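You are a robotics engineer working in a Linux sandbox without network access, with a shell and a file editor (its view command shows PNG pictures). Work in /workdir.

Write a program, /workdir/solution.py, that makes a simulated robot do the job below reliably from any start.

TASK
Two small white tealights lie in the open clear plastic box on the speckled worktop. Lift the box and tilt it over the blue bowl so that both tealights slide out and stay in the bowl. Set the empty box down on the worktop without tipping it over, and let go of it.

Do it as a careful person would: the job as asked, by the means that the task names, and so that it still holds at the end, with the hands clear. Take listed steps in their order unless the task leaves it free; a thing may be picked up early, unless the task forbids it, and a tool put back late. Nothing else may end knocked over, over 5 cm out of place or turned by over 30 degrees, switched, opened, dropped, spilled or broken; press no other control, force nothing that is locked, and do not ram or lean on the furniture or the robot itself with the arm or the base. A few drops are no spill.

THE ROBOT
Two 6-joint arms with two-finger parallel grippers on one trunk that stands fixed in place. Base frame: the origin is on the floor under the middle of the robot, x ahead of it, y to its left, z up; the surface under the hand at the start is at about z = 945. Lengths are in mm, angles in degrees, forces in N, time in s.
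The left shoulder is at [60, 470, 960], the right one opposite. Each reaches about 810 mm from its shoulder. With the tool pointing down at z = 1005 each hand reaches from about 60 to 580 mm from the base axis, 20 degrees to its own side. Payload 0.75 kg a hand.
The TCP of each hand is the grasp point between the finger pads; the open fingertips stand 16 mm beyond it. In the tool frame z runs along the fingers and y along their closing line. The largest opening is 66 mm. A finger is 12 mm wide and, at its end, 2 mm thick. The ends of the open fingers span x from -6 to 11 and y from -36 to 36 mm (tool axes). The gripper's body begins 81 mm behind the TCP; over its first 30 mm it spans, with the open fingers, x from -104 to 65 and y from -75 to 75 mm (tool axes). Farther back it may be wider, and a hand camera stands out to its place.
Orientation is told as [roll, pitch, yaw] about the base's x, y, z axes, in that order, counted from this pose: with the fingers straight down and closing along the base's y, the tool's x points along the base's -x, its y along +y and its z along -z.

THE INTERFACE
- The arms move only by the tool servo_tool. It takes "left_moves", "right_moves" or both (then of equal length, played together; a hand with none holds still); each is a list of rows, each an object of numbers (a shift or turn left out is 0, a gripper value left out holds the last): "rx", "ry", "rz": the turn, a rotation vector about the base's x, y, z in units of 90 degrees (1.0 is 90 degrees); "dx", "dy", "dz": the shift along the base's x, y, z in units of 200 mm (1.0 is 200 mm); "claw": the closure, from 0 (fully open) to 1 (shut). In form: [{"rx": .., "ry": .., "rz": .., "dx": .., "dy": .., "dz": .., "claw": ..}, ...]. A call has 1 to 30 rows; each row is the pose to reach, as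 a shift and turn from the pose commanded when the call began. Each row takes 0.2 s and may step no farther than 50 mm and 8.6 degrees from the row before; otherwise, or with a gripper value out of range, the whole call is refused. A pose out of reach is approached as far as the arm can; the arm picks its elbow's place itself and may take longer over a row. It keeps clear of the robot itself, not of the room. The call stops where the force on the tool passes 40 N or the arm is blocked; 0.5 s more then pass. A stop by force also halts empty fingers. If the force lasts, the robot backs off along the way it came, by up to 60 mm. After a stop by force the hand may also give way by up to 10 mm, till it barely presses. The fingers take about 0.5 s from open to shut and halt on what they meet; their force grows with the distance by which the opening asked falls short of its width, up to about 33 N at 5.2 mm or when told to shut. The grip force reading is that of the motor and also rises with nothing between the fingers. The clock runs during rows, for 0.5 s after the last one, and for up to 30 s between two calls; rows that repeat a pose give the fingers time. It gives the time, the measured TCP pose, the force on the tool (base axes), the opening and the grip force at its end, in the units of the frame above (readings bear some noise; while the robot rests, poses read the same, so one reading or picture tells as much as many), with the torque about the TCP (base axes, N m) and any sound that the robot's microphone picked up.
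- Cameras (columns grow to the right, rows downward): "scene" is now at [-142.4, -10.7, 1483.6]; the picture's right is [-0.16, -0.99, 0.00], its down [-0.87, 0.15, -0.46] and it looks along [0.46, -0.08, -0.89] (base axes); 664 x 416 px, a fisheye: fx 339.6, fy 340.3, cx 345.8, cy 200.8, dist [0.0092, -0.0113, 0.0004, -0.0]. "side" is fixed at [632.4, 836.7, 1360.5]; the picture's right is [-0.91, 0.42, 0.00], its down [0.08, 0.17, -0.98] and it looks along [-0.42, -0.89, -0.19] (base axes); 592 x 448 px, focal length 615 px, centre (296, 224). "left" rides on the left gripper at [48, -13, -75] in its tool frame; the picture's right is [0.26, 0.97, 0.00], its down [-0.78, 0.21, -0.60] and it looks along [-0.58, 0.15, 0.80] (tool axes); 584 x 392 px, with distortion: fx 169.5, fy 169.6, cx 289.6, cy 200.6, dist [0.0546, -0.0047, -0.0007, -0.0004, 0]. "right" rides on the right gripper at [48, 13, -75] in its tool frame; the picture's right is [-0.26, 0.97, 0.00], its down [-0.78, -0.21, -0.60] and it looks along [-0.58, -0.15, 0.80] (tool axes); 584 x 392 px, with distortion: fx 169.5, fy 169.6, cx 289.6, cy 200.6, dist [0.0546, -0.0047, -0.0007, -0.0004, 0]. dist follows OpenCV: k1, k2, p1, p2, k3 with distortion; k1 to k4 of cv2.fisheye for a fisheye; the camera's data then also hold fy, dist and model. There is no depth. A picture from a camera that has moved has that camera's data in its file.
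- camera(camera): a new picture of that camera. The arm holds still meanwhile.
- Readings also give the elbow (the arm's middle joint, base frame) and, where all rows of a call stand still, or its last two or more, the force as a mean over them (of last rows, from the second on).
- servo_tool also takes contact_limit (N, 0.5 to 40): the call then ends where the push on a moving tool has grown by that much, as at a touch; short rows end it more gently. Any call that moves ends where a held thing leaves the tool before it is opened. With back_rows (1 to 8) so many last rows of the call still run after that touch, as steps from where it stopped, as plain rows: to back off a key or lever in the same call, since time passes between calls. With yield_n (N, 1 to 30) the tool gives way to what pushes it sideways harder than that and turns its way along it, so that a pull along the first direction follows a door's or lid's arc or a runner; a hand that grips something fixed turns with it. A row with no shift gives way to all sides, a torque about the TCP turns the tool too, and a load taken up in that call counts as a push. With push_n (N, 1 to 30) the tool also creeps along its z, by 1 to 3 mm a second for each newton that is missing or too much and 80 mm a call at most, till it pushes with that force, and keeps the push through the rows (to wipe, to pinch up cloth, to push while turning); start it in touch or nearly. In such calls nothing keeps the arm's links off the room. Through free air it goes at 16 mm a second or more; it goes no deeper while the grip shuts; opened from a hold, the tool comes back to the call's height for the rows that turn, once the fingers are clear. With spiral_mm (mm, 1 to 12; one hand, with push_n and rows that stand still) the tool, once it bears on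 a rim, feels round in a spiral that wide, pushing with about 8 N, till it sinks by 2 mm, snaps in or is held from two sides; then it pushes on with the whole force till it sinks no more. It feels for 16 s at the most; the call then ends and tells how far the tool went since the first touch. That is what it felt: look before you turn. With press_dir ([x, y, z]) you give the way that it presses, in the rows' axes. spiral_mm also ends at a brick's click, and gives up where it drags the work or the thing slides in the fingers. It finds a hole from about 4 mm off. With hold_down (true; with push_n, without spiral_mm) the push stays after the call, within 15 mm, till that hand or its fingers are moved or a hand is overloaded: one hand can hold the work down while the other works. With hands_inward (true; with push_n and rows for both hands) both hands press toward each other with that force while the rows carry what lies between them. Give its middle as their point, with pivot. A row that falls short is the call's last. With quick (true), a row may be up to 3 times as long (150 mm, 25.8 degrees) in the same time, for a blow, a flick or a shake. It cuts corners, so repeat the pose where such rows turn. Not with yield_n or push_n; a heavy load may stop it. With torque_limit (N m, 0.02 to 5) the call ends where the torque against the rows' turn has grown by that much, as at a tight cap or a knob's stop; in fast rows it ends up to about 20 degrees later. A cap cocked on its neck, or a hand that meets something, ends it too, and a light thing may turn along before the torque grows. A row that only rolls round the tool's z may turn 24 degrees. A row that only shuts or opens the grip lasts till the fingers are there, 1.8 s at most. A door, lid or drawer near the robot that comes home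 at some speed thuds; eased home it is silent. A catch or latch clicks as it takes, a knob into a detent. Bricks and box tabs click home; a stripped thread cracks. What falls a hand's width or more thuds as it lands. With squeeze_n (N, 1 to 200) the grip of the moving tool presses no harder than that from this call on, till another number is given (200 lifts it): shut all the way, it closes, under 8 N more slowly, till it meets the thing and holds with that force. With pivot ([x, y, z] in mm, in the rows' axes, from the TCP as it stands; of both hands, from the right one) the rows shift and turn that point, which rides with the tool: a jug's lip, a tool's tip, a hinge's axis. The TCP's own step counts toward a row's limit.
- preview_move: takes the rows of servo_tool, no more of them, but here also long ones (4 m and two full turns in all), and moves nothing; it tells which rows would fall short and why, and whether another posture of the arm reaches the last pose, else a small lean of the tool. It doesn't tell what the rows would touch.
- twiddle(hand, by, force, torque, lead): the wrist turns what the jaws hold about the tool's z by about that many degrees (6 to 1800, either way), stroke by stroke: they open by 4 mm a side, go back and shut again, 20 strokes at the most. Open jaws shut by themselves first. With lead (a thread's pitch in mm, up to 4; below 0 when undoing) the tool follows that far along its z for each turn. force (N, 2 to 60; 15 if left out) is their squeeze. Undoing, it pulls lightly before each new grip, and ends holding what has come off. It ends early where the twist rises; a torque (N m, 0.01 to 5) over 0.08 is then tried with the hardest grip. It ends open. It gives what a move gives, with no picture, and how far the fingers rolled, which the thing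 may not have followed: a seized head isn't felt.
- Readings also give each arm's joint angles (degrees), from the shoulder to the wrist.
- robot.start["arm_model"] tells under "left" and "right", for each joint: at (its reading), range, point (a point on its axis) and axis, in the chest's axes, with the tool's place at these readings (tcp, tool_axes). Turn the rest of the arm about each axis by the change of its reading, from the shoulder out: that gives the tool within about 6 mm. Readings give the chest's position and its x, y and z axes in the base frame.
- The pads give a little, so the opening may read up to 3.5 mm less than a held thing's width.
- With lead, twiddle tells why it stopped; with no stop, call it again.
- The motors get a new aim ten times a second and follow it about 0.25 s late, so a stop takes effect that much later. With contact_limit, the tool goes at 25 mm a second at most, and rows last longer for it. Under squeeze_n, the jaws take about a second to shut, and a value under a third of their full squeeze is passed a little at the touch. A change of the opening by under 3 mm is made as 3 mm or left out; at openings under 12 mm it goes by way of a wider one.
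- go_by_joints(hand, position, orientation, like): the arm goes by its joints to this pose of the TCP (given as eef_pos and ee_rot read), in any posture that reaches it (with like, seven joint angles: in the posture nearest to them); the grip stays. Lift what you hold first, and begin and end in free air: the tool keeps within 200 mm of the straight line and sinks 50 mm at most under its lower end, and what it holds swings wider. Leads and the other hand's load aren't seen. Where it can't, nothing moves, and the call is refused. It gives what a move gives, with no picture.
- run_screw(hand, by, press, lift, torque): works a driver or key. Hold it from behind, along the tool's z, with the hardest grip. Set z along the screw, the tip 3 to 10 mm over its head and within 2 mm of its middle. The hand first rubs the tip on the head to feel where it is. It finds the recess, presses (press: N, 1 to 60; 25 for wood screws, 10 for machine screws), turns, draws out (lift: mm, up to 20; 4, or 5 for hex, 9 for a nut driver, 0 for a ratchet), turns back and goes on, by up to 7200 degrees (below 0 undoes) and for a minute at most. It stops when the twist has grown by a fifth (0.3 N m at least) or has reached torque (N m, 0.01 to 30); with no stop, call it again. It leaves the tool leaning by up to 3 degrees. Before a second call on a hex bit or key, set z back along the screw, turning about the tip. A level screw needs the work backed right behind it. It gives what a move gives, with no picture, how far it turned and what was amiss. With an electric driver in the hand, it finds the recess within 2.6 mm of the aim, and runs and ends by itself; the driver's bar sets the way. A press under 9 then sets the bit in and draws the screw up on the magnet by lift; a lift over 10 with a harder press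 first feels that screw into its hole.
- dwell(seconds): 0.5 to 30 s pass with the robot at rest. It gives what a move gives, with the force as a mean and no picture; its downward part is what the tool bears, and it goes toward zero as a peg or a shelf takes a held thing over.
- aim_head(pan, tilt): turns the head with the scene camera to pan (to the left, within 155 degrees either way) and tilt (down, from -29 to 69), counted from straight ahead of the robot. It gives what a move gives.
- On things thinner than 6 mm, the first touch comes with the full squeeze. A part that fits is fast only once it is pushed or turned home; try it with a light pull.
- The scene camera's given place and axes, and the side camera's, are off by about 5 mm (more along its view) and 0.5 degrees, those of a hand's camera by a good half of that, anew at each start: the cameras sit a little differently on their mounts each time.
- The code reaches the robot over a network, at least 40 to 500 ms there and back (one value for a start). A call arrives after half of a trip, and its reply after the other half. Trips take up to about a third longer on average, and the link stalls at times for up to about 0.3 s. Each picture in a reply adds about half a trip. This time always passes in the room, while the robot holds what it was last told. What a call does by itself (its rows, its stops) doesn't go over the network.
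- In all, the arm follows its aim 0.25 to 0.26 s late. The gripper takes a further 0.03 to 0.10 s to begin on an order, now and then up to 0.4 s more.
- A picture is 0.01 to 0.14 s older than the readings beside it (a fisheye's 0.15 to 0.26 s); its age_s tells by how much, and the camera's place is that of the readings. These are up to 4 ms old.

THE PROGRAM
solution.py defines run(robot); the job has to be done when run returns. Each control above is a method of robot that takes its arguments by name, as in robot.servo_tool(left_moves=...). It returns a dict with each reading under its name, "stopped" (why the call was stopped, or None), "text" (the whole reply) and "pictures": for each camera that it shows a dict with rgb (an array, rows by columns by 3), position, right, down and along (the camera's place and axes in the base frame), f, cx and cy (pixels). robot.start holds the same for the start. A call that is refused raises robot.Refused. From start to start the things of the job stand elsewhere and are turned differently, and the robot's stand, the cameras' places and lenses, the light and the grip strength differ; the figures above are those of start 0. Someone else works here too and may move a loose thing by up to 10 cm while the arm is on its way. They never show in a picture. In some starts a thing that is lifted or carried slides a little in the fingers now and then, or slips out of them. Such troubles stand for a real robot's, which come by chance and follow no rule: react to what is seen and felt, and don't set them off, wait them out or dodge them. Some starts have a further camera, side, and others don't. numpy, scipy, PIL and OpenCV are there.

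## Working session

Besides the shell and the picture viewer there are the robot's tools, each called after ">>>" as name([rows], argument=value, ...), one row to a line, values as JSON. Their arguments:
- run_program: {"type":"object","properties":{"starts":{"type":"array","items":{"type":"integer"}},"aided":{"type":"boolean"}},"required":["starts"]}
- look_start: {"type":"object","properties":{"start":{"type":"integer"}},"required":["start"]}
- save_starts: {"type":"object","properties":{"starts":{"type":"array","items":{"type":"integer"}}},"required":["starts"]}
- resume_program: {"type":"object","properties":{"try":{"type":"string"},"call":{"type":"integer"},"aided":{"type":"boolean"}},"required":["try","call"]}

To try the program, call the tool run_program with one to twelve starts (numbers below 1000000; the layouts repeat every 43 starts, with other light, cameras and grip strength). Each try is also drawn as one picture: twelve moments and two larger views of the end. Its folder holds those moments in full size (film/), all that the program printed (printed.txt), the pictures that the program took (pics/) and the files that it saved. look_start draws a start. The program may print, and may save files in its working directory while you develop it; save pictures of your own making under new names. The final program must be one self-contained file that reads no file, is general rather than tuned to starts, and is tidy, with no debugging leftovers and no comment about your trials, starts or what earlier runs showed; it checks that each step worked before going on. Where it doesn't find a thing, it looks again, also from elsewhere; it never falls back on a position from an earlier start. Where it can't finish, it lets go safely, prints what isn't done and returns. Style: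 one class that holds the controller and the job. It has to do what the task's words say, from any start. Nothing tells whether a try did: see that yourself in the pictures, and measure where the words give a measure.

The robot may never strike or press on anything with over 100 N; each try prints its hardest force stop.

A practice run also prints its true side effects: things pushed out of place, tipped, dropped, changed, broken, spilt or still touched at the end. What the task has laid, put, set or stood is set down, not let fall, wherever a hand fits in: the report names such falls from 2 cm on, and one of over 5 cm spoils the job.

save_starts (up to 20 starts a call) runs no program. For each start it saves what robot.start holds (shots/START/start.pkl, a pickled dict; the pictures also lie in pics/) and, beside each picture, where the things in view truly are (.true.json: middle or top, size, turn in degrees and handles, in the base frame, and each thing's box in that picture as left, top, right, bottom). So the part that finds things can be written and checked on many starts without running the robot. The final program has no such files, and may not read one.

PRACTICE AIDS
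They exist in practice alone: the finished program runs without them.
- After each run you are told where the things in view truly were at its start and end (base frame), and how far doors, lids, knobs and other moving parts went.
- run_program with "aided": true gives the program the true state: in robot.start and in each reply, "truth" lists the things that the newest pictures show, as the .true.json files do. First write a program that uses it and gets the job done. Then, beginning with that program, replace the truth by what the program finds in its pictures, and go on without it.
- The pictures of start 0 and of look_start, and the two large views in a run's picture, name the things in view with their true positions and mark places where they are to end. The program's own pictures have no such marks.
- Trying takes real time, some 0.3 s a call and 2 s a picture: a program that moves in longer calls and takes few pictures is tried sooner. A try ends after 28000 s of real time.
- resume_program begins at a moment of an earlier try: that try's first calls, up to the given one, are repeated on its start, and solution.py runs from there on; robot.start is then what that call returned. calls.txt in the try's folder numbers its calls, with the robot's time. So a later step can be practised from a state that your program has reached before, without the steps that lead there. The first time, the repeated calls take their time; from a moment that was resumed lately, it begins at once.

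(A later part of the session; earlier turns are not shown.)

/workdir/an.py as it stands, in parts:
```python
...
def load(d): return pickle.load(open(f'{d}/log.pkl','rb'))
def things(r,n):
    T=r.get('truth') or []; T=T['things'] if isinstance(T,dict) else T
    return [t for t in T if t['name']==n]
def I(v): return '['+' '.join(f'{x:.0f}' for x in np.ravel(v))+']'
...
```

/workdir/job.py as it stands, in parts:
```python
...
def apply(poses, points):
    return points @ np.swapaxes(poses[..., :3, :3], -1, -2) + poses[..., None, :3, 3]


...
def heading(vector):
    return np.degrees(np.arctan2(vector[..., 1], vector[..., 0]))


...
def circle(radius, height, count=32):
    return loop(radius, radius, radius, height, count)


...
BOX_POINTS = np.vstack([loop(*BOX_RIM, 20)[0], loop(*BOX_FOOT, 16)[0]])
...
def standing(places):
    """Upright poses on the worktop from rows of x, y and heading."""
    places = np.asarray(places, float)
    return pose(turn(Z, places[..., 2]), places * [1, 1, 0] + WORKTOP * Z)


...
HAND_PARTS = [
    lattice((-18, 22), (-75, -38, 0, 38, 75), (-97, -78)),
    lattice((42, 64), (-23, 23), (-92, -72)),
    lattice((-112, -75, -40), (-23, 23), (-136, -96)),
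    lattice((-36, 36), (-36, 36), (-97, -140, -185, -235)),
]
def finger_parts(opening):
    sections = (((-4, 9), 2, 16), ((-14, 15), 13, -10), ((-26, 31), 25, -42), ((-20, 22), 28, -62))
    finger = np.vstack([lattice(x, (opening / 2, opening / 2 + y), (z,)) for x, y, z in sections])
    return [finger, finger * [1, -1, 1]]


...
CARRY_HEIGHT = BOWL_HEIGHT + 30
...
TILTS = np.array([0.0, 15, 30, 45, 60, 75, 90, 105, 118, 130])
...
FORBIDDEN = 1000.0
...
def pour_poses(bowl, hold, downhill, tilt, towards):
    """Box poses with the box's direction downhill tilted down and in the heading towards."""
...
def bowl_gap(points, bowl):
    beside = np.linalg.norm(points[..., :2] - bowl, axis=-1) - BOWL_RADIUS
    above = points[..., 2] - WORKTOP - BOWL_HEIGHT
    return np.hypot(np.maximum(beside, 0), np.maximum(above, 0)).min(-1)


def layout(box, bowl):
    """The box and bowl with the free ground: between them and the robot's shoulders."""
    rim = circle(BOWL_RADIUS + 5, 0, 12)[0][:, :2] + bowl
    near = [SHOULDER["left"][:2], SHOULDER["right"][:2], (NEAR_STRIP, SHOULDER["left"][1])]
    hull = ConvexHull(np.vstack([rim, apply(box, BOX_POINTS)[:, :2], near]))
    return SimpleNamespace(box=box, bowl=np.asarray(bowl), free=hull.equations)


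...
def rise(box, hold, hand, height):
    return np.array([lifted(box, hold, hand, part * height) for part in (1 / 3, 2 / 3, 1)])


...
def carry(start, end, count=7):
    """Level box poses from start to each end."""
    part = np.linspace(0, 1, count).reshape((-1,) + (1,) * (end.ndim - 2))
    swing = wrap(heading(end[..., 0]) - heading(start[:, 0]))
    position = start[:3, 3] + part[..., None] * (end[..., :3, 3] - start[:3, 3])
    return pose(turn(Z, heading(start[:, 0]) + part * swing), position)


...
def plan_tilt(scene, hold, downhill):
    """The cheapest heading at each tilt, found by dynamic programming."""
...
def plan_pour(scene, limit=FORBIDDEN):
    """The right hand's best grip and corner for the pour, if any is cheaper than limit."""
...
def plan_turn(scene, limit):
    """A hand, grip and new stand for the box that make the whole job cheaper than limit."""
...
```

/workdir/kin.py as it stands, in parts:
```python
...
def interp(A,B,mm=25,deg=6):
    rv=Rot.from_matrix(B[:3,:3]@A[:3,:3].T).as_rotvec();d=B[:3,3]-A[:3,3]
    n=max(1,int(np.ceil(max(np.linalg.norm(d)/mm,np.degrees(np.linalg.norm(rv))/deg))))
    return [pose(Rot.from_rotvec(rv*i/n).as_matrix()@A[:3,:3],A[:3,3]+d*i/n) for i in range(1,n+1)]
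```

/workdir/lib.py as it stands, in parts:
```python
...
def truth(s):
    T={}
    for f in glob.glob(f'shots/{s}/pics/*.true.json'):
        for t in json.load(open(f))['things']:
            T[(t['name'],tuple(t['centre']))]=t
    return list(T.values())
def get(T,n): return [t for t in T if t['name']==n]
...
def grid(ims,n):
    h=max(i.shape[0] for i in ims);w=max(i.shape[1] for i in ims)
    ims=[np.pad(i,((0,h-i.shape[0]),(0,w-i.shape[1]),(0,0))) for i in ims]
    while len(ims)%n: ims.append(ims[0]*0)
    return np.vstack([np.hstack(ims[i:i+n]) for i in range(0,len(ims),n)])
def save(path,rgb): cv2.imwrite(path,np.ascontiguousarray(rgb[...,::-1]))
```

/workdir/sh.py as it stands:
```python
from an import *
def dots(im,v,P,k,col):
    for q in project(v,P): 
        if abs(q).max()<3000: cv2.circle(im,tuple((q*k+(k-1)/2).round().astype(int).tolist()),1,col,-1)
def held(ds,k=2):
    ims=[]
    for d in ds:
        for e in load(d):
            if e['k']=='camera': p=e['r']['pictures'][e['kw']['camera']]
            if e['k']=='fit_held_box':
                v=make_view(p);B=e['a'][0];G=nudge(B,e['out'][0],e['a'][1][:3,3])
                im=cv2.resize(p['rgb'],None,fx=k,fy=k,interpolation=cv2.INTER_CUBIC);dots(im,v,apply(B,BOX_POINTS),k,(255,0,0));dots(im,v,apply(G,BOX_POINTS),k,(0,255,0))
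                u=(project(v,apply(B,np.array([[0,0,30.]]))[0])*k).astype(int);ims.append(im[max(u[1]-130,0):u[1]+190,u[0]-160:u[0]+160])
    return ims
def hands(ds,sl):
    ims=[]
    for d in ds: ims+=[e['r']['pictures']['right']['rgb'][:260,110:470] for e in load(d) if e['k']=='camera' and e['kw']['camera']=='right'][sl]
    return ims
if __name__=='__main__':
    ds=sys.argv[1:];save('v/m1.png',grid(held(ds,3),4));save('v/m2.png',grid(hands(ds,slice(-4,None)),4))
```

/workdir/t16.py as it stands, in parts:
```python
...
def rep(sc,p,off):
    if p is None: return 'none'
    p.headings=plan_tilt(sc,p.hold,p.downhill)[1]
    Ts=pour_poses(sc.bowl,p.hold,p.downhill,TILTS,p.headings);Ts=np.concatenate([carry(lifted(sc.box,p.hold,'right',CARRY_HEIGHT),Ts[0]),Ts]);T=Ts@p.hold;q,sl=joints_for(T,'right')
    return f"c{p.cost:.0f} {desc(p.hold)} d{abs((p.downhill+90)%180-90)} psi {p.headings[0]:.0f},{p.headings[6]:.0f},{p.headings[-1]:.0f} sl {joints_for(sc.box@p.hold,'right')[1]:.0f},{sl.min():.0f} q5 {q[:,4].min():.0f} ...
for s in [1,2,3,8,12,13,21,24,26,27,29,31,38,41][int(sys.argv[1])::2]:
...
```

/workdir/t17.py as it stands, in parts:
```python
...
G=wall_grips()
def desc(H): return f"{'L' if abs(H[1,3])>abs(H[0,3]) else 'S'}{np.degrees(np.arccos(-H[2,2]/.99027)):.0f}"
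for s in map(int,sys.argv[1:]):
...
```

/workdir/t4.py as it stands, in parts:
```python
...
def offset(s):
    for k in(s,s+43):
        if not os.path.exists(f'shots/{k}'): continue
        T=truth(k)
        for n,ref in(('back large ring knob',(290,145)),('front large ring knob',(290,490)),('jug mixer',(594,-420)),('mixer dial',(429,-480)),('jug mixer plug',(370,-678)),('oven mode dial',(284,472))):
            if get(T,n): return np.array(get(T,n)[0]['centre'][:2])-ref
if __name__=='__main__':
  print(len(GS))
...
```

>>> run_program(starts=[117,124,130,142], aided=true)

```text
start 117: the program ran to its end; ended at 181 s after 74 calls; force stops 0; side effects: none; picture: runs/010_start117/film.png
truly, at the start (base frame, mm): food box middle [567.0, 37.0, 976.0], turned 97.0 degrees; cereal bowl middle [548.0, -176.0, 979.0], turned 58.0 degrees; tealight middle [571.0, 7.0, 958.0], turned 7.0 degrees; tealight middle [563.0, 67.0, 959.0], turned 7.0 degrees; jug mixer plug middle [520.0, -678.0, 1100.0], turned -180.0 degrees; front large ring knob middle [440.0, 490.0, 872.0], turned to 0.0 degrees (shut 0.0, open 150.0); mixer dial middle [579.0, -480.0, 989.0], turned to 0.0 degrees (shut 0.0, open 90.0); front small ring knob middle [440.0, 375.0, 872.0], turned to 0.0 degrees (shut 0.0, open 150.0); jug mixer cord middle [573.0, -634.0, 972.0]; back small ring knob middle [440.0, 260.0, 872.0], turned to 0.0 degrees (shut 0.0, open 150.0); oven mode dial middle [434.0, 472.0, 755.0], turned to 0.0 degrees (shut 0.0, open 270.0); mixer jug middle [718.0, -420.0, 1129.0], turned -90.0 degrees
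truly, at the end (base frame, mm): food box middle [511.0, -3.0, 975.0], turned 74.0 degrees; cereal bowl middle [548.0, -176.0, 979.0], turned 58.0 degrees; tealight middle [543.0, -191.0, 961.0], turned 167.0 degrees; tealight middle [558.0, -168.0, 972.0], turned 69.0 degrees; jug mixer plug middle [520.0, -678.0, 1100.0], turned -180.0 degrees; front large ring knob middle [440.0, 490.0, 872.0], turned to 0.0 degrees (shut 0.0, open 150.0); mixer dial middle [579.0, -480.0, 989.0], turned to 0.0 degrees (shut 0.0, open 90.0); front small ring knob middle [440.0, 375.0, 872.0], turned to 0.0 degrees (shut 0.0, open 150.0); jug mixer cord middle [573.0, -634.0, 972.0]; back small ring knob middle [440.0, 260.0, 872.0], turned to 0.0 degrees (shut 0.0, open 150.0); oven mode dial middle [434.0, 472.0, 755.0], turned to 0.0 degrees (shut 0.0, open 270.0); mixer jug middle [718.0, -420.0, 1129.0], turned -90.0 degrees
truly, parts that move: front large ring knob turns from 0 (shut) to 150 (open) degrees: 0 at the start, 0 to 0 on the way, 0 at the end; mixer dial turns from 0 (shut) to 90 (open) degrees: 0 at the start, 0 to 0 on the way, 0 at the end; front small ring knob turns from 0 (shut) to 150 (open) degrees: 0 at the start, 0 to 0 on the way, 0 at the end; back small ring knob turns from 0 (shut) to 150 (open) degrees: 0 at the start, 0 to 0 on the way, 0 at the end; oven mode dial turns from 0 (shut) to 270 (open) degrees: 0 at the start, 0 to 0 on the way, 0 at the end; back large ring knob turns from 0 (shut) to 150 (open) degrees: 0 at the start, 0 to 0 on the way, 0 at the end; oven temperature dial turns from 0 (shut) to 260 (open) degrees: 0 at the start, 0 to 0 on the way, 0 at the end; top corner unit drawer slides from 0 (shut) to 475 (open) mm: 0 at the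 start, 0 to 0 on the way, 0 at the end
Done.

start 124: the program ran to its end; ended at 176 s after 72 calls; force stops 0; side effects: none; picture: runs/010_start124/film.png
truly, at the start (base frame, mm): food box middle [551.0, 24.0, 975.0], turned -130.0 degrees; cereal bowl middle [620.0, -172.0, 979.0], turned -168.0 degrees; tealight middle [570.0, 47.0, 957.0], turned 140.0 degrees; tealight middle [532.0, 1.0, 957.0], turned 140.0 degrees; jug mixer plug middle [520.0, -678.0, 1100.0], turned -180.0 degrees; front large ring knob middle [440.0, 490.0, 872.0], turned to 0.0 degrees (shut 0.0, open 150.0); mixer dial middle [579.0, -480.0, 989.0], turned to 0.0 degrees (shut 0.0, open 90.0); front small ring knob middle [440.0, 375.0, 872.0], turned to 0.0 degrees (shut 0.0, open 150.0); jug mixer cord middle [573.0, -634.0, 972.0]; back small ring knob middle [440.0, 260.0, 872.0], turned to 0.0 degrees (shut 0.0, open 150.0); oven mode dial middle [434.0, 472.0, 755.0], turned to 0.0 degrees (shut 0.0, open 270.0); mixer jug middle [718.0, -420.0, 1129.0], turned -90.0 degrees
truly, at the end (base frame, mm): food box middle [522.0, -13.0, 975.0], turned -160.0 degrees; cereal bowl middle [620.0, -172.0, 979.0], turned -168.0 degrees; tealight middle [629.0, -161.0, 972.0], turned -167.0 degrees; tealight middle [643.0, -188.0, 968.0], turned 11.0 degrees; jug mixer plug middle [520.0, -678.0, 1100.0], turned -180.0 degrees; front large ring knob middle [440.0, 490.0, 872.0], turned to 0.0 degrees (shut 0.0, open 150.0); mixer dial middle [579.0, -480.0, 989.0], turned to 0.0 degrees (shut 0.0, open 90.0); front small ring knob middle [440.0, 375.0, 872.0], turned to 0.0 degrees (shut 0.0, open 150.0); jug mixer cord middle [573.0, -634.0,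 972.0]; back small ring knob middle [440.0, 260.0, 872.0], turned to 0.0 degrees (shut 0.0, open 150.0); oven mode dial middle [434.0, 472.0, 755.0], turned to 0.0 degrees (shut 0.0, open 270.0); mixer jug middle [718.0, -420.0, 1129.0], turned -90.0 degrees
truly, parts that move: front large ring knob turns from 0 (shut) to 150 (open) degrees: 0 at the start, 0 to 0 on the way, 0 at the end; mixer dial turns from 0 (shut) to 90 (open) degrees: 0 at the start, 0 to 0 on the way, 0 at the end; front small ring knob turns from 0 (shut) to 150 (open) degrees: 0 at the start, 0 to 0 on the way, 0 at the end; back small ring knob turns from 0 (shut) to 150 (open) degrees: 0 at the start, 0 to 0 on the way, 0 at the end; oven mode dial turns from 0 (shut) to 270 (open) degrees: 0 at the start, 0 to 0 on the way, 0 at the end; back large ring knob turns from 0 (shut) to 150 (open) degrees: 0 at the start, 0 to 0 on the way, 0 at the end; oven temperature dial turns from 0 (shut) to 260 (open) degrees: 0 at the start, 0 to 0 on the way, 0 at the end; top corner unit drawer slides from 0 (shut) to 475 (open) mm: 0 at the start, 0 to 0 on the way, 0 at the end
Done.

start 130: the program ran to its end; ended at 203 s after 72 calls; force stops 0; side effects: none; picture: runs/010_start130/film.png
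truly, at the start (base frame, mm): food box middle [405.0, 37.0, 975.0], turned 146.0 degrees; cereal bowl middle [418.0, -186.0, 979.0], turned -167.0 degrees; tealight middle [430.0, 20.0, 957.0], turned 56.0 degrees; tealight middle [380.0, 54.0, 957.0], turned 56.0 degrees; jug mixer plug middle [420.0, -678.0, 1100.0], turned -180.0 degrees; mixer dial middle [479.0, -480.0, 989.0], turned to 0.0 degrees (shut 0.0, open 90.0); front large ring knob middle [340.0, 490.0, 872.0], turned to 0.0 degrees (shut 0.0, open 150.0); jug mixer cord middle [473.0, -634.0, 972.0]; front small ring knob middle [340.0, 375.0, 872.0], turned to 0.0 degrees (shut 0.0, open 150.0); mixer jug middle [618.0, -420.0, 1129.0], turned -90.0 degrees; back small ring knob middle [340.0, 260.0, 872.0], turned to 0.0 degrees (shut 0.0, open 150.0); mixer lid middle [670.0, -420.0, 1260.0], turned -90.0 degrees; jug mixer middle [644.0, -420.0, 1101.0], turned -90.0 degrees; oven mode dial middle [334.0, 472.0, 755.0], turned to 0.0 degrees (shut 0.0, open 270.0); back large ring knob middle [340.0, 145.0, 872.0], turned to 0.0 degrees (shut 0.0, open 150.0)
truly, at the end (base frame, mm): food box middle [409.0, 21.0, 975.0], turned 172.0 degrees; cereal bowl middle [418.0, -186.0, 979.0], turned -167.0 degrees; tealight middle [397.0, -180.0, 972.0], turned -13.0 degrees; tealight middle [429.0, -206.0, 972.0], turned 140.0 degrees; jug mixer plug middle [420.0, -678.0, 1100.0], turned -180.0 degrees; mixer dial middle [479.0, -480.0, 989.0], turned to 0.0 degrees (shut 0.0, open 90.0); front large ring knob middle [340.0, 490.0, 872.0], turned to 0.0 degrees (shut 0.0, open 150.0); jug mixer cord middle [473.0, -634.0, 972.0]; front small ring knob middle [340.0, 375.0, 872.0], turned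 to 0.0 degrees (shut 0.0, open 150.0); mixer jug middle [618.0, -420.0, 1129.0], turned -90.0 degrees; back small ring knob middle [340.0, 260.0, 872.0], turned to 0.0 degrees (shut 0.0, open 150.0); mixer lid middle [670.0, -420.0, 1260.0], turned -90.0 degrees; jug mixer middle [644.0, -420.0, 1101.0], turned -90.0 degrees; oven mode dial middle [334.0, 472.0, 755.0], turned to 0.0 degrees (shut 0.0, open 270.0); back large ring knob middle [340.0, 145.0, 872.0], turned to 0.0 degrees (shut 0.0, open 150.0)
truly, parts that move: mixer dial turns from 0 (shut) to 90 (open) degrees: 0 at the start, 0 to 0 on the way, 0 at the end; front large ring knob turns from 0 (shut) to 150 (open) degrees: 0 at the start, 0 to 0 on the way, 0 at the end; front small ring knob turns from 0 (shut) to 150 (open) degrees: 0 at the start, 0 to 0 on the way, 0 at the end; back small ring knob turns from 0 (shut) to 150 (open) degrees: 0 at the start, 0 to 0 on the way, 0 at the end; oven mode dial turns from 0 (shut) to 270 (open) degrees: 0 at the start, 0 to 0 on the way, 0 at the end; back large ring knob turns from 0 (shut) to 150 (open) degrees: 0 at the start, 0 to 0 on the way, 0 at the end; oven temperature dial turns from 0 (shut) to 260 (open) degrees: 0 at the start, 0 to 0 on the way, 0 at the end; top corner unit drawer slides from 0 (shut) to 475 (open) mm: 0 at the start, 0 to 0 on the way, 0 at the end
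Done.

start 142: the program ran to its end; ended at 122 s after 43 calls; force stops 0; side effects: none; picture: runs/010_start142/film.png
truly, at the start (base frame, mm): food box middle [504.0, 25.0, 975.0], turned -94.0 degrees; cereal bowl middle [600.0, -174.0, 979.0], turned 13.0 degrees; tealight middle [506.0, 55.0, 957.0], turned 176.0 degrees; tealight middle [502.0, -5.0, 957.0], turned 176.0 degrees; jug mixer plug middle [520.0, -678.0, 1100.0], turned -180.0 degrees; front large ring knob middle [440.0, 490.0, 872.0], turned to 0.0 degrees (shut 0.0, open 150.0); mixer dial middle [579.0, -480.0, 989.0], turned to 0.0 degrees (shut 0.0, open 90.0); front small ring knob middle [440.0, 375.0, 872.0], turned to 0.0 degrees (shut 0.0, open 150.0); jug mixer cord middle [573.0, -634.0, 972.0]; back small ring knob middle [440.0, 260.0, 872.0], turned to 0.0 degrees (shut 0.0, open 150.0); oven mode dial middle [434.0, 472.0, 755.0], turned to 0.0 degrees (shut 0.0, open 270.0); mixer jug middle [718.0, -420.0, 1129.0], turned -90.0 degrees
truly, at the end (base frame, mm): food box middle [485.0, 27.0, 975.0], turned -131.0 degrees; cereal bowl middle [630.0, -78.0, 979.0], turned 15.0 degrees; tealight middle [504.0, 49.0, 957.0], turned 139.0 degrees; tealight middle [465.0, 4.0, 957.0], turned 138.0 degrees; jug mixer plug middle [520.0, -678.0, 1100.0], turned -180.0 degrees; front large ring knob middle [440.0, 490.0, 872.0], turned to 0.0 degrees (shut 0.0, open 150.0); front small ring knob middle [440.0, 375.0, 872.0], turned to 0.0 degrees (shut 0.0, open 150.0); mixer dial middle [579.0, -480.0, 989.0], turned to 0.0 degrees (shut 0.0, open 90.0); jug mixer cord middle [573.0, -634.0, 972.0]; back small ring knob middle [440.0, 260.0,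 872.0], turned to 0.0 degrees (shut 0.0, open 150.0); oven mode dial middle [434.0, 472.0, 755.0], turned to 0.0 degrees (shut 0.0, open 270.0); mixer jug middle [718.0, -420.0, 1129.0], turned -90.0 degrees
truly, parts that move: front large ring knob turns from 0 (shut) to 150 (open) degrees: 0 at the start, 0 to 0 on the way, 0 at the end; mixer dial turns from 0 (shut) to 90 (open) degrees: 0 at the start, 0 to 0 on the way, 0 at the end; front small ring knob turns from 0 (shut) to 150 (open) degrees: 0 at the start, 0 to 0 on the way, 0 at the end; back small ring knob turns from 0 (shut) to 150 (open) degrees: 0 at the start, 0 to 0 on the way, 0 at the end; oven mode dial turns from 0 (shut) to 270 (open) degrees: 0 at the start, 0 to 0 on the way, 0 at the end; back large ring knob turns from 0 (shut) to 150 (open) degrees: 0 at the start, 0 to 0 on the way, 0 at the end; oven temperature dial turns from 0 (shut) to 260 (open) degrees: 0 at the start, 0 to 0 on the way, 0 at the end
Not done: the tealights aren't poured, as the bowl and the upright box can't both be seen.
```

```bash
cd /workdir && cat > ev.py <<'E'
from an import *
for d in sys.argv[1:]:
    print('==',d);prev={}
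    for e in load(d):
        k=e['k'];r=e.get('r',{})
        for n in('food box','cereal bowl'):
            t=things(r,n)
            if t and k=='camera':
                c=t[0]['centre']
                if n=='cereal bowl' and n in prev and np.abs(np.array(c)-prev[n]).max()>2: print('  ** bowl',prev[n],'->',c,e['who'][-3:])
                prev[n]=c
        if k=='camera': cam=e['kw']['camera']
        if k=='find_bowl': print('  bowl',e['who'][-1],I(e['out'][0]),f"{e['out'][1]:.2f}",I(e['out'][0]-prev['cereal bowl'][:2]))
        if k=='find_box': print('  box',cam,e['who'][-1],I(e['out'][0][:2,3]),I(heading(e['out'][0][:,0])),f"{e['out'][1]:.2f}",I(e['out'][0][:2,3]-prev['food box'][:2]))
        if k=='fit_rim': print('  rim',I(e['out'][:2]-prev['cereal bowl'][:2]),I(e['out'][2]-945))
        if k.startswith('tealight'): print(' ',k,np.round(np.atleast_1d(e['out']),2).tolist())
        if k=='fit_standing_box': print('  standing',I(e['out'][0]),f"{e['out'][1]:.2f}")
        if k=='fit_held_box': print('  held',I(e['out'][0]),f"{e['out'][1]:.2f}")
E
python ev.py runs/010_start142; python ev.py runs/010_start1{17,24,30} | grep -v "check_\|standing"; python - <<'E'
from sh import *
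L=load('runs/010_start142');C=[e for e in L if e['k']=='camera']
P=[e['r']['pictures'][e['kw']['camera']]['rgb'] for e in C if e['kw']['camera']=='scene'];H=[e['r']['pictures']['right']['rgb'] for e in C if 'view_from_above' in e['who']]
save('v/m1.png',grid([cv2.resize(P[i][80:280,190:490],None,fx=2,fy=2) for i in (0,-3)]+[H[0],H[-1]],2))
E
```

```text
== runs/010_start142
  bowl survey [613 -165] 0.87 [13 9]
  box scene survey [514 34] [87] 1.71 [10 9]
  rim [-1 -1] [-2]
  box right survey [499 24] [88] 0.90 [-5 -1]
  ** bowl [600.0, -174.0, 979.0] -> [617.0, -121.0, 979.0] ['empty_box', 'take', 'head_view']
  bowl check_bowl [610 -158] 0.53 [-7 -37]
  box scene check_box [513 34] [86] 2.15 [9 9]
  ** bowl [617.0, -121.0, 979.0] -> [630.0, -78.0, 979.0] ['take', 'measure_error', 'hand_view']
  standing [-10 -16 5 1 0 2] 1.90
  standing [-10 -15 3 1 -0 1] 1.48
  bowl survey [644 -69] 0.82 [14 9]
  box scene survey [497 37] [49] 1.24 [12 10]
  rim [-0 -5] [-3]
  box right survey [698 188] [74] 0.81 [213 161]
  bowl survey [646 -71] 0.77 [16 7]
  box scene survey [344 64] [79] 1.14 [-141 37]
  rim [-3 -6] [-2]
  box right survey [689 224] [77] 0.88 [204 197]
  bowl survey [641 -70] 0.81 [11 8]
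  box scene survey [493 37] [48] 1.23 [8 10]
  rim [-1 -5] [-2]
  box right survey [729 190] [84] 0.92 [244 163]
== runs/010_start117
  bowl survey [555 -183] 0.87 [7 -7]
  box scene survey [571 29] [97] 2.00 [4 -8]
  rim [-5 -7] [-7]
  box right survey [566 20] [93] 1.07 [-1 -17]
  bowl survey [555 -183] 0.87 [7 -7]
  box scene survey [530 4] [73] 1.94 [1 -7]
  rim [-5 -6] [-7]
  box right survey [526 -0] [71] 0.83 [-3 -11]
  held [1 6 -2 -0 -1 3] 1.19
  held [-2 0 -4 -2 1 1] 1.19
  tealight_in_box [0.33]
  bowl survey [555 -184] 0.87 [7 -8]
  box scene survey [514 -10] [79] 1.86 [3 -7]
  rim [-4 -6] [-8]
  box right survey [508 -15] [72] 0.78 [-3 -12]
  rim [2 -6] [-10]
  tealights_in_bowl [0.77, 0.74]
== runs/010_start124
  bowl survey [630 -164] 0.87 [10 8]
  box scene survey [560 32] [50] 2.08 [9 8]
  rim [-7 -1] [-5]
  box right survey [554 26] [47] 1.16 [3 2]
  bowl survey [631 -165] 0.86 [11 7]
  box scene survey [523 10] [41] 1.87 [10 8]
  rim [-7 -1] [-5]
  box right survey [514 5] [39] 0.91 [1 3]
  held [1 4 -1 1 -1 -2] 1.24
  held [-1 1 -2 -0 -1 1] 1.70
  tealight_in_box [0.28]
  bowl survey [630 -164] 0.85 [10 8]
  box scene survey [532 -5] [21] 2.00 [10 8]
  rim [-6 -1] [-6]
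  box right survey [522 -11] [22] 0.86 [0 2]
  rim [-2 -1] [-3]
  tealights_in_bowl [0.9, 0.77]
== runs/010_start130
  bowl survey [425 -176] 0.85 [7 10]
  box scene survey [412 48] [144] 1.95 [7 11]
  rim [2 -2] [4]
  box right survey [396 35] [151] 1.59 [-9 -2]
  bowl survey [424 -177] 0.85 [6 9]
  box scene survey [417 46] [172] 1.79 [12 8]
  rim [4 -3] [1]
  box right survey [396 35] [-2] 1.77 [-9 -3]
  held [-4 -1 -4 -2 -1 2] 1.20
  held [-2 -2 -1 0 1 0] 1.40
  tealight_in_box [0.25]
  bowl survey [425 -177] 0.86 [7 9]
  box scene survey [419 30] [170] 1.95 [10 9]
  rim [2 -2] [4]
  box right survey [400 19] [-5] 1.62 [-9 -2]
  rim [-4 1] [1]
  tealights_in_bowl [0.91, 0.91]
```

View /workdir/v/m1.png

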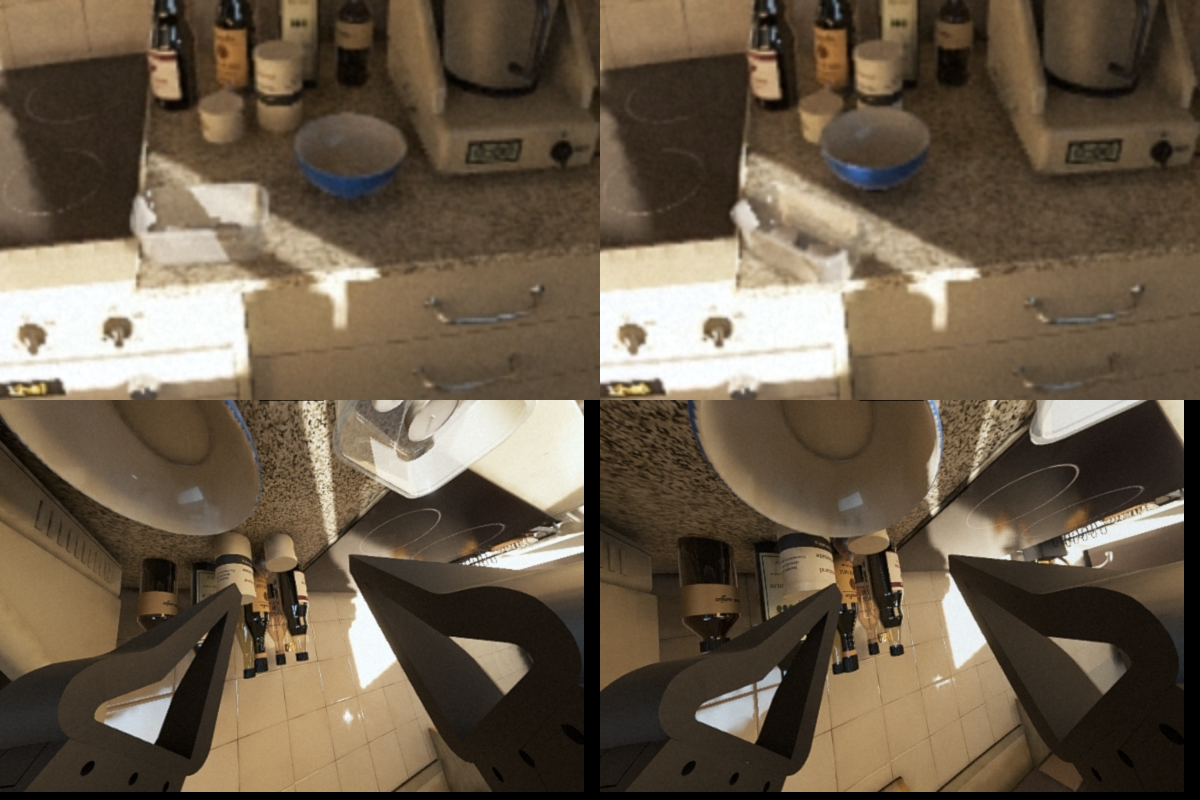

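```bash
cd /workdir
cat > mc.py <<'E'
from job import *
from lib import truth,get
from t4 import offset
import sys,time,pickle
CYL=((603,-10,35,1000),(628,-100,37,1068),(704,60,39,1200),(722,-40,33,1200),(735,-135,40,1200),(750,-215,30,1120),(595,-420,100,1290),(662,-25,28,1001))
def true_gap(P,off):
    P=P-[off[0],off[1],0];g=[]
    for x,y,r,h in CYL:
        g.append((np.hypot(np.maximum(np.hypot(P[...,0]-x,P[...,1]-y)-r,0),np.maximum(P[...,2]-h,0)).min()))
    for lo,hi in [((440,-545,900),(760,-295,1032)),((448,-435,1070),(560,-405,1218))]+[((492+k*25,-545,900),(760,-295,1095+k*17)) for k in range(10)]:
        g.append(np.linalg.norm(np.maximum(np.maximum(np.array(lo)-P,P-hi),0),axis=-1).min())
    return min(g),int(np.argmin(g))
HP=np.vstack(HAND_PARTS+finger_parts(4));HO=np.vstack(HAND_PARTS+finger_parts(40))
def desc(H): return f"{'L' if abs(H[1,3])>abs(H[0,3]) else 'S'}{np.degrees(np.arccos(-H[2,2]/.99027)):.0f}"
def case(seed):
    rng=np.random.default_rng(seed);s=seed%43;T=truth(s);b=get(T,'food box')[0];w=get(T,'cereal bowl')[0];off=offset(s)
    while True:
        a=rng.uniform(0,6.283);m=rng.uniform(60,100)*np.array([np.cos(a),np.sin(a)]);which=rng.random()<.5
        B=standing([*(b['centre'][:2]+m*which),b['yaw']]);W=w['centre'][:2]+m*(not which)
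        P=apply(B,BOX_POINTS);R=circle(75,1013)[0]+[*W,0]
        if bowl_gap(P,W)>3 and true_gap(P,off)[0]>3 and true_gap(R,off)[0]>3 and B[0,3]>285+off[0]+45 and W[0]>285+off[0]+45 and B[1,3]<120+off[1]+20: return s,which,layout(B,W),off
if __name__=='__main__':
  for seed in range(int(sys.argv[1]),int(sys.argv[2]),2):
    s,which,sc,off=case(seed);p=plan_pour(sc);o=f"{seed} L{s} {'box' if which else 'bowl'} {np.round(sc.box[:2,3]).astype(int)} {np.round(sc.bowl).astype(int)}";g=[]
    if not p or p.cost>24:
        r=plan_turn(sc,p.cost if p else FORBIDDEN)
        if r:
            g.append(true_gap(apply(np.array([sc.box,r.stand])@r.hold,HO),off));g.append(true_gap(apply(carry(sc.box,r.stand),BOX_POINTS),off))
            sc=layout(r.stand,sc.bowl);p=plan_pour(sc);o+=f' turn {r.cost:.0f}'
    if not p: print(o,'NONE');continue
    hd=plan_tilt(sc,p.hold,p.downhill)[1];tl=np.arange(0,131,5.);Ts=pour_poses(sc.bowl,p.hold,p.downhill,tl,np.interp(tl,TILTS,hd));w=rise(sc.box,p.hold,'right',CARRY_HEIGHT)
    Ts=np.concatenate([w,carry(w[-1],Ts[0]),Ts])
    g+=[true_gap(apply(sc.box@p.hold,HO),off),true_gap(apply(Ts@p.hold,HP),off),true_gap(apply(Ts,BOX_POINTS),off)]
    m=min(g)
    if m[0]<15 or p.cost>60: print(o,f'c{p.cost:.0f}',desc(p.hold),p.downhill,hd[[0,6,-1]],'gap',int(m[0]),'obst',m[1],'part',g.index(m)-len(g))
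E
export OMP_NUM_THREADS=1 OPENBLAS_NUM_THREADS=1; (python mc.py 0 172 >/tmp/a0 2>&1 & python mc.py 1 172 >/tmp/a1 2>&1; wait); sort -n /tmp/a0 /tmp/a1
```

```text
2 L2 bowl [558  40] [ 452 -121] turn 18 c61 S20 52 [ 70. 140. 160.] gap 36 obst 0 part -4
4 L4 bowl [436  34] [ 595 -213] c11 L45 52 [ 30. 120. 120.] gap 0 obst 10 part -1
6 L6 bowl [471  36] [ 605 -126] c27 L45 52 [ 40. 150. 140.] gap 4 obst 1 part -1
10 L10 bowl [497  14] [ 644 -262] c17 L45 52 [ 20. 120. 120.] gap 0 obst 10 part -1
11 L11 bowl [372  19] [ 529 -172] c8 L38 52 [ 40. 120. 120.] gap 14 obst 11 part -1
14 L14 bowl [397  14] [ 451 -231] c4 L38 52 [ 30. 100. 110.] gap 6 obst 8 part -1
31 L31 bowl [567  37] [ 599 -212] turn 17 c34 L30 -25 [ 40. 150. 140.] gap 0 obst 10 part -1
32 L32 box [573  72] [ 560 -200] turn 24 c83 L45 128 [ -50. -110. -120.] gap 41 obst 10 part -1
34 L34 bowl [540 -66] [ 597 -317] c14 S20 155 [-180. -230. -230.] gap 0 obst 10 part -1
41 L41 box [546   8] [ 417 -190] turn 20 c5 L38 -128 [ 40. 110. 120.] gap 4 obst 0 part -4
46 L3 box [542  -8] [ 402 -126] turn 17 c30 S20 -128 [ 80. 140. 160.] gap 4 obst 0 part -4
51 L8 box [601  11] [ 502 -161] NONE
75 L32 bowl [529   2] [ 636 -194] c37 S20 155 [-160. -190. -210.] gap 11 obst 10 part -1
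79 L36 bowl [450  30] [ 489 -204] c13 L30 -25 [ 40. 130. 140.] gap 0 obst 10 part -1
82 L39 bowl [554 -58] [ 586 -210] turn 16 c10 L45 52 [ 30. 120. 120.] gap 3 obst 10 part -1
88 L2 bowl [558  40] [ 481 -108] turn 23 c67 S20 52 [ 70. 140. 150.] gap 36 obst 0 part -4
94 L8 box [603  58] [ 502 -161] NONE
97 L11 bowl [372  19] [ 531 -193] c7 L38 52 [ 40. 110. 110.] gap 2 obst 10 part -1
98 L12 box [551   5] [ 514 -175] turn 20 c7 L45 52 [ 40. 110. 110.] gap 4 obst 0 part -4
101 L15 bowl [431  13] [ 591 -195] c12 L45 52 [ 30. 120. 120.] gap 0 obst 10 part -1
113 L27 box [638  57] [ 493 -250] NONE
116 L30 bowl [374 -46] [ 507 -140] c8 L45 52 [ 40. 120. 120.] gap 14 obst 1 part -1
118 L32 box [617 -39] [ 560 -200] NONE
120 L34 box [ 578 -116] [ 503 -295] turn 25 c4 L38 52 [ 20. 100. 100.] gap 4 obst 0 part -4
122 L36 bowl [450  30] [ 489 -202] c13 L30 -25 [ 40. 130. 140.] gap 0 obst 10 part -1
124 L38 box [587  99] [ 620 -172] NONE
128 L42 bowl [479  18] [ 489 -212] c4 L38 -128 [ 40. 100. 110.] gap 11 obst 8 part -1
137 L8 box [578 -18] [ 502 -161] NONE
153 L24 box [648 -30] [ 560 -200] NONE
156 L27 box [617  75] [ 493 -250] NONE
158 L29 bowl [447  -1] [ 530 -202] c18 L30 155 [ 40. 140. 140.] gap 0 obst 10 part -1
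166 L37 bowl [435  15] [ 561 -194] c8 L45 52 [ 40. 120. 120.] gap 3 obst 11 part -1
167 L38 box [602 100] [ 620 -172] NONE
```

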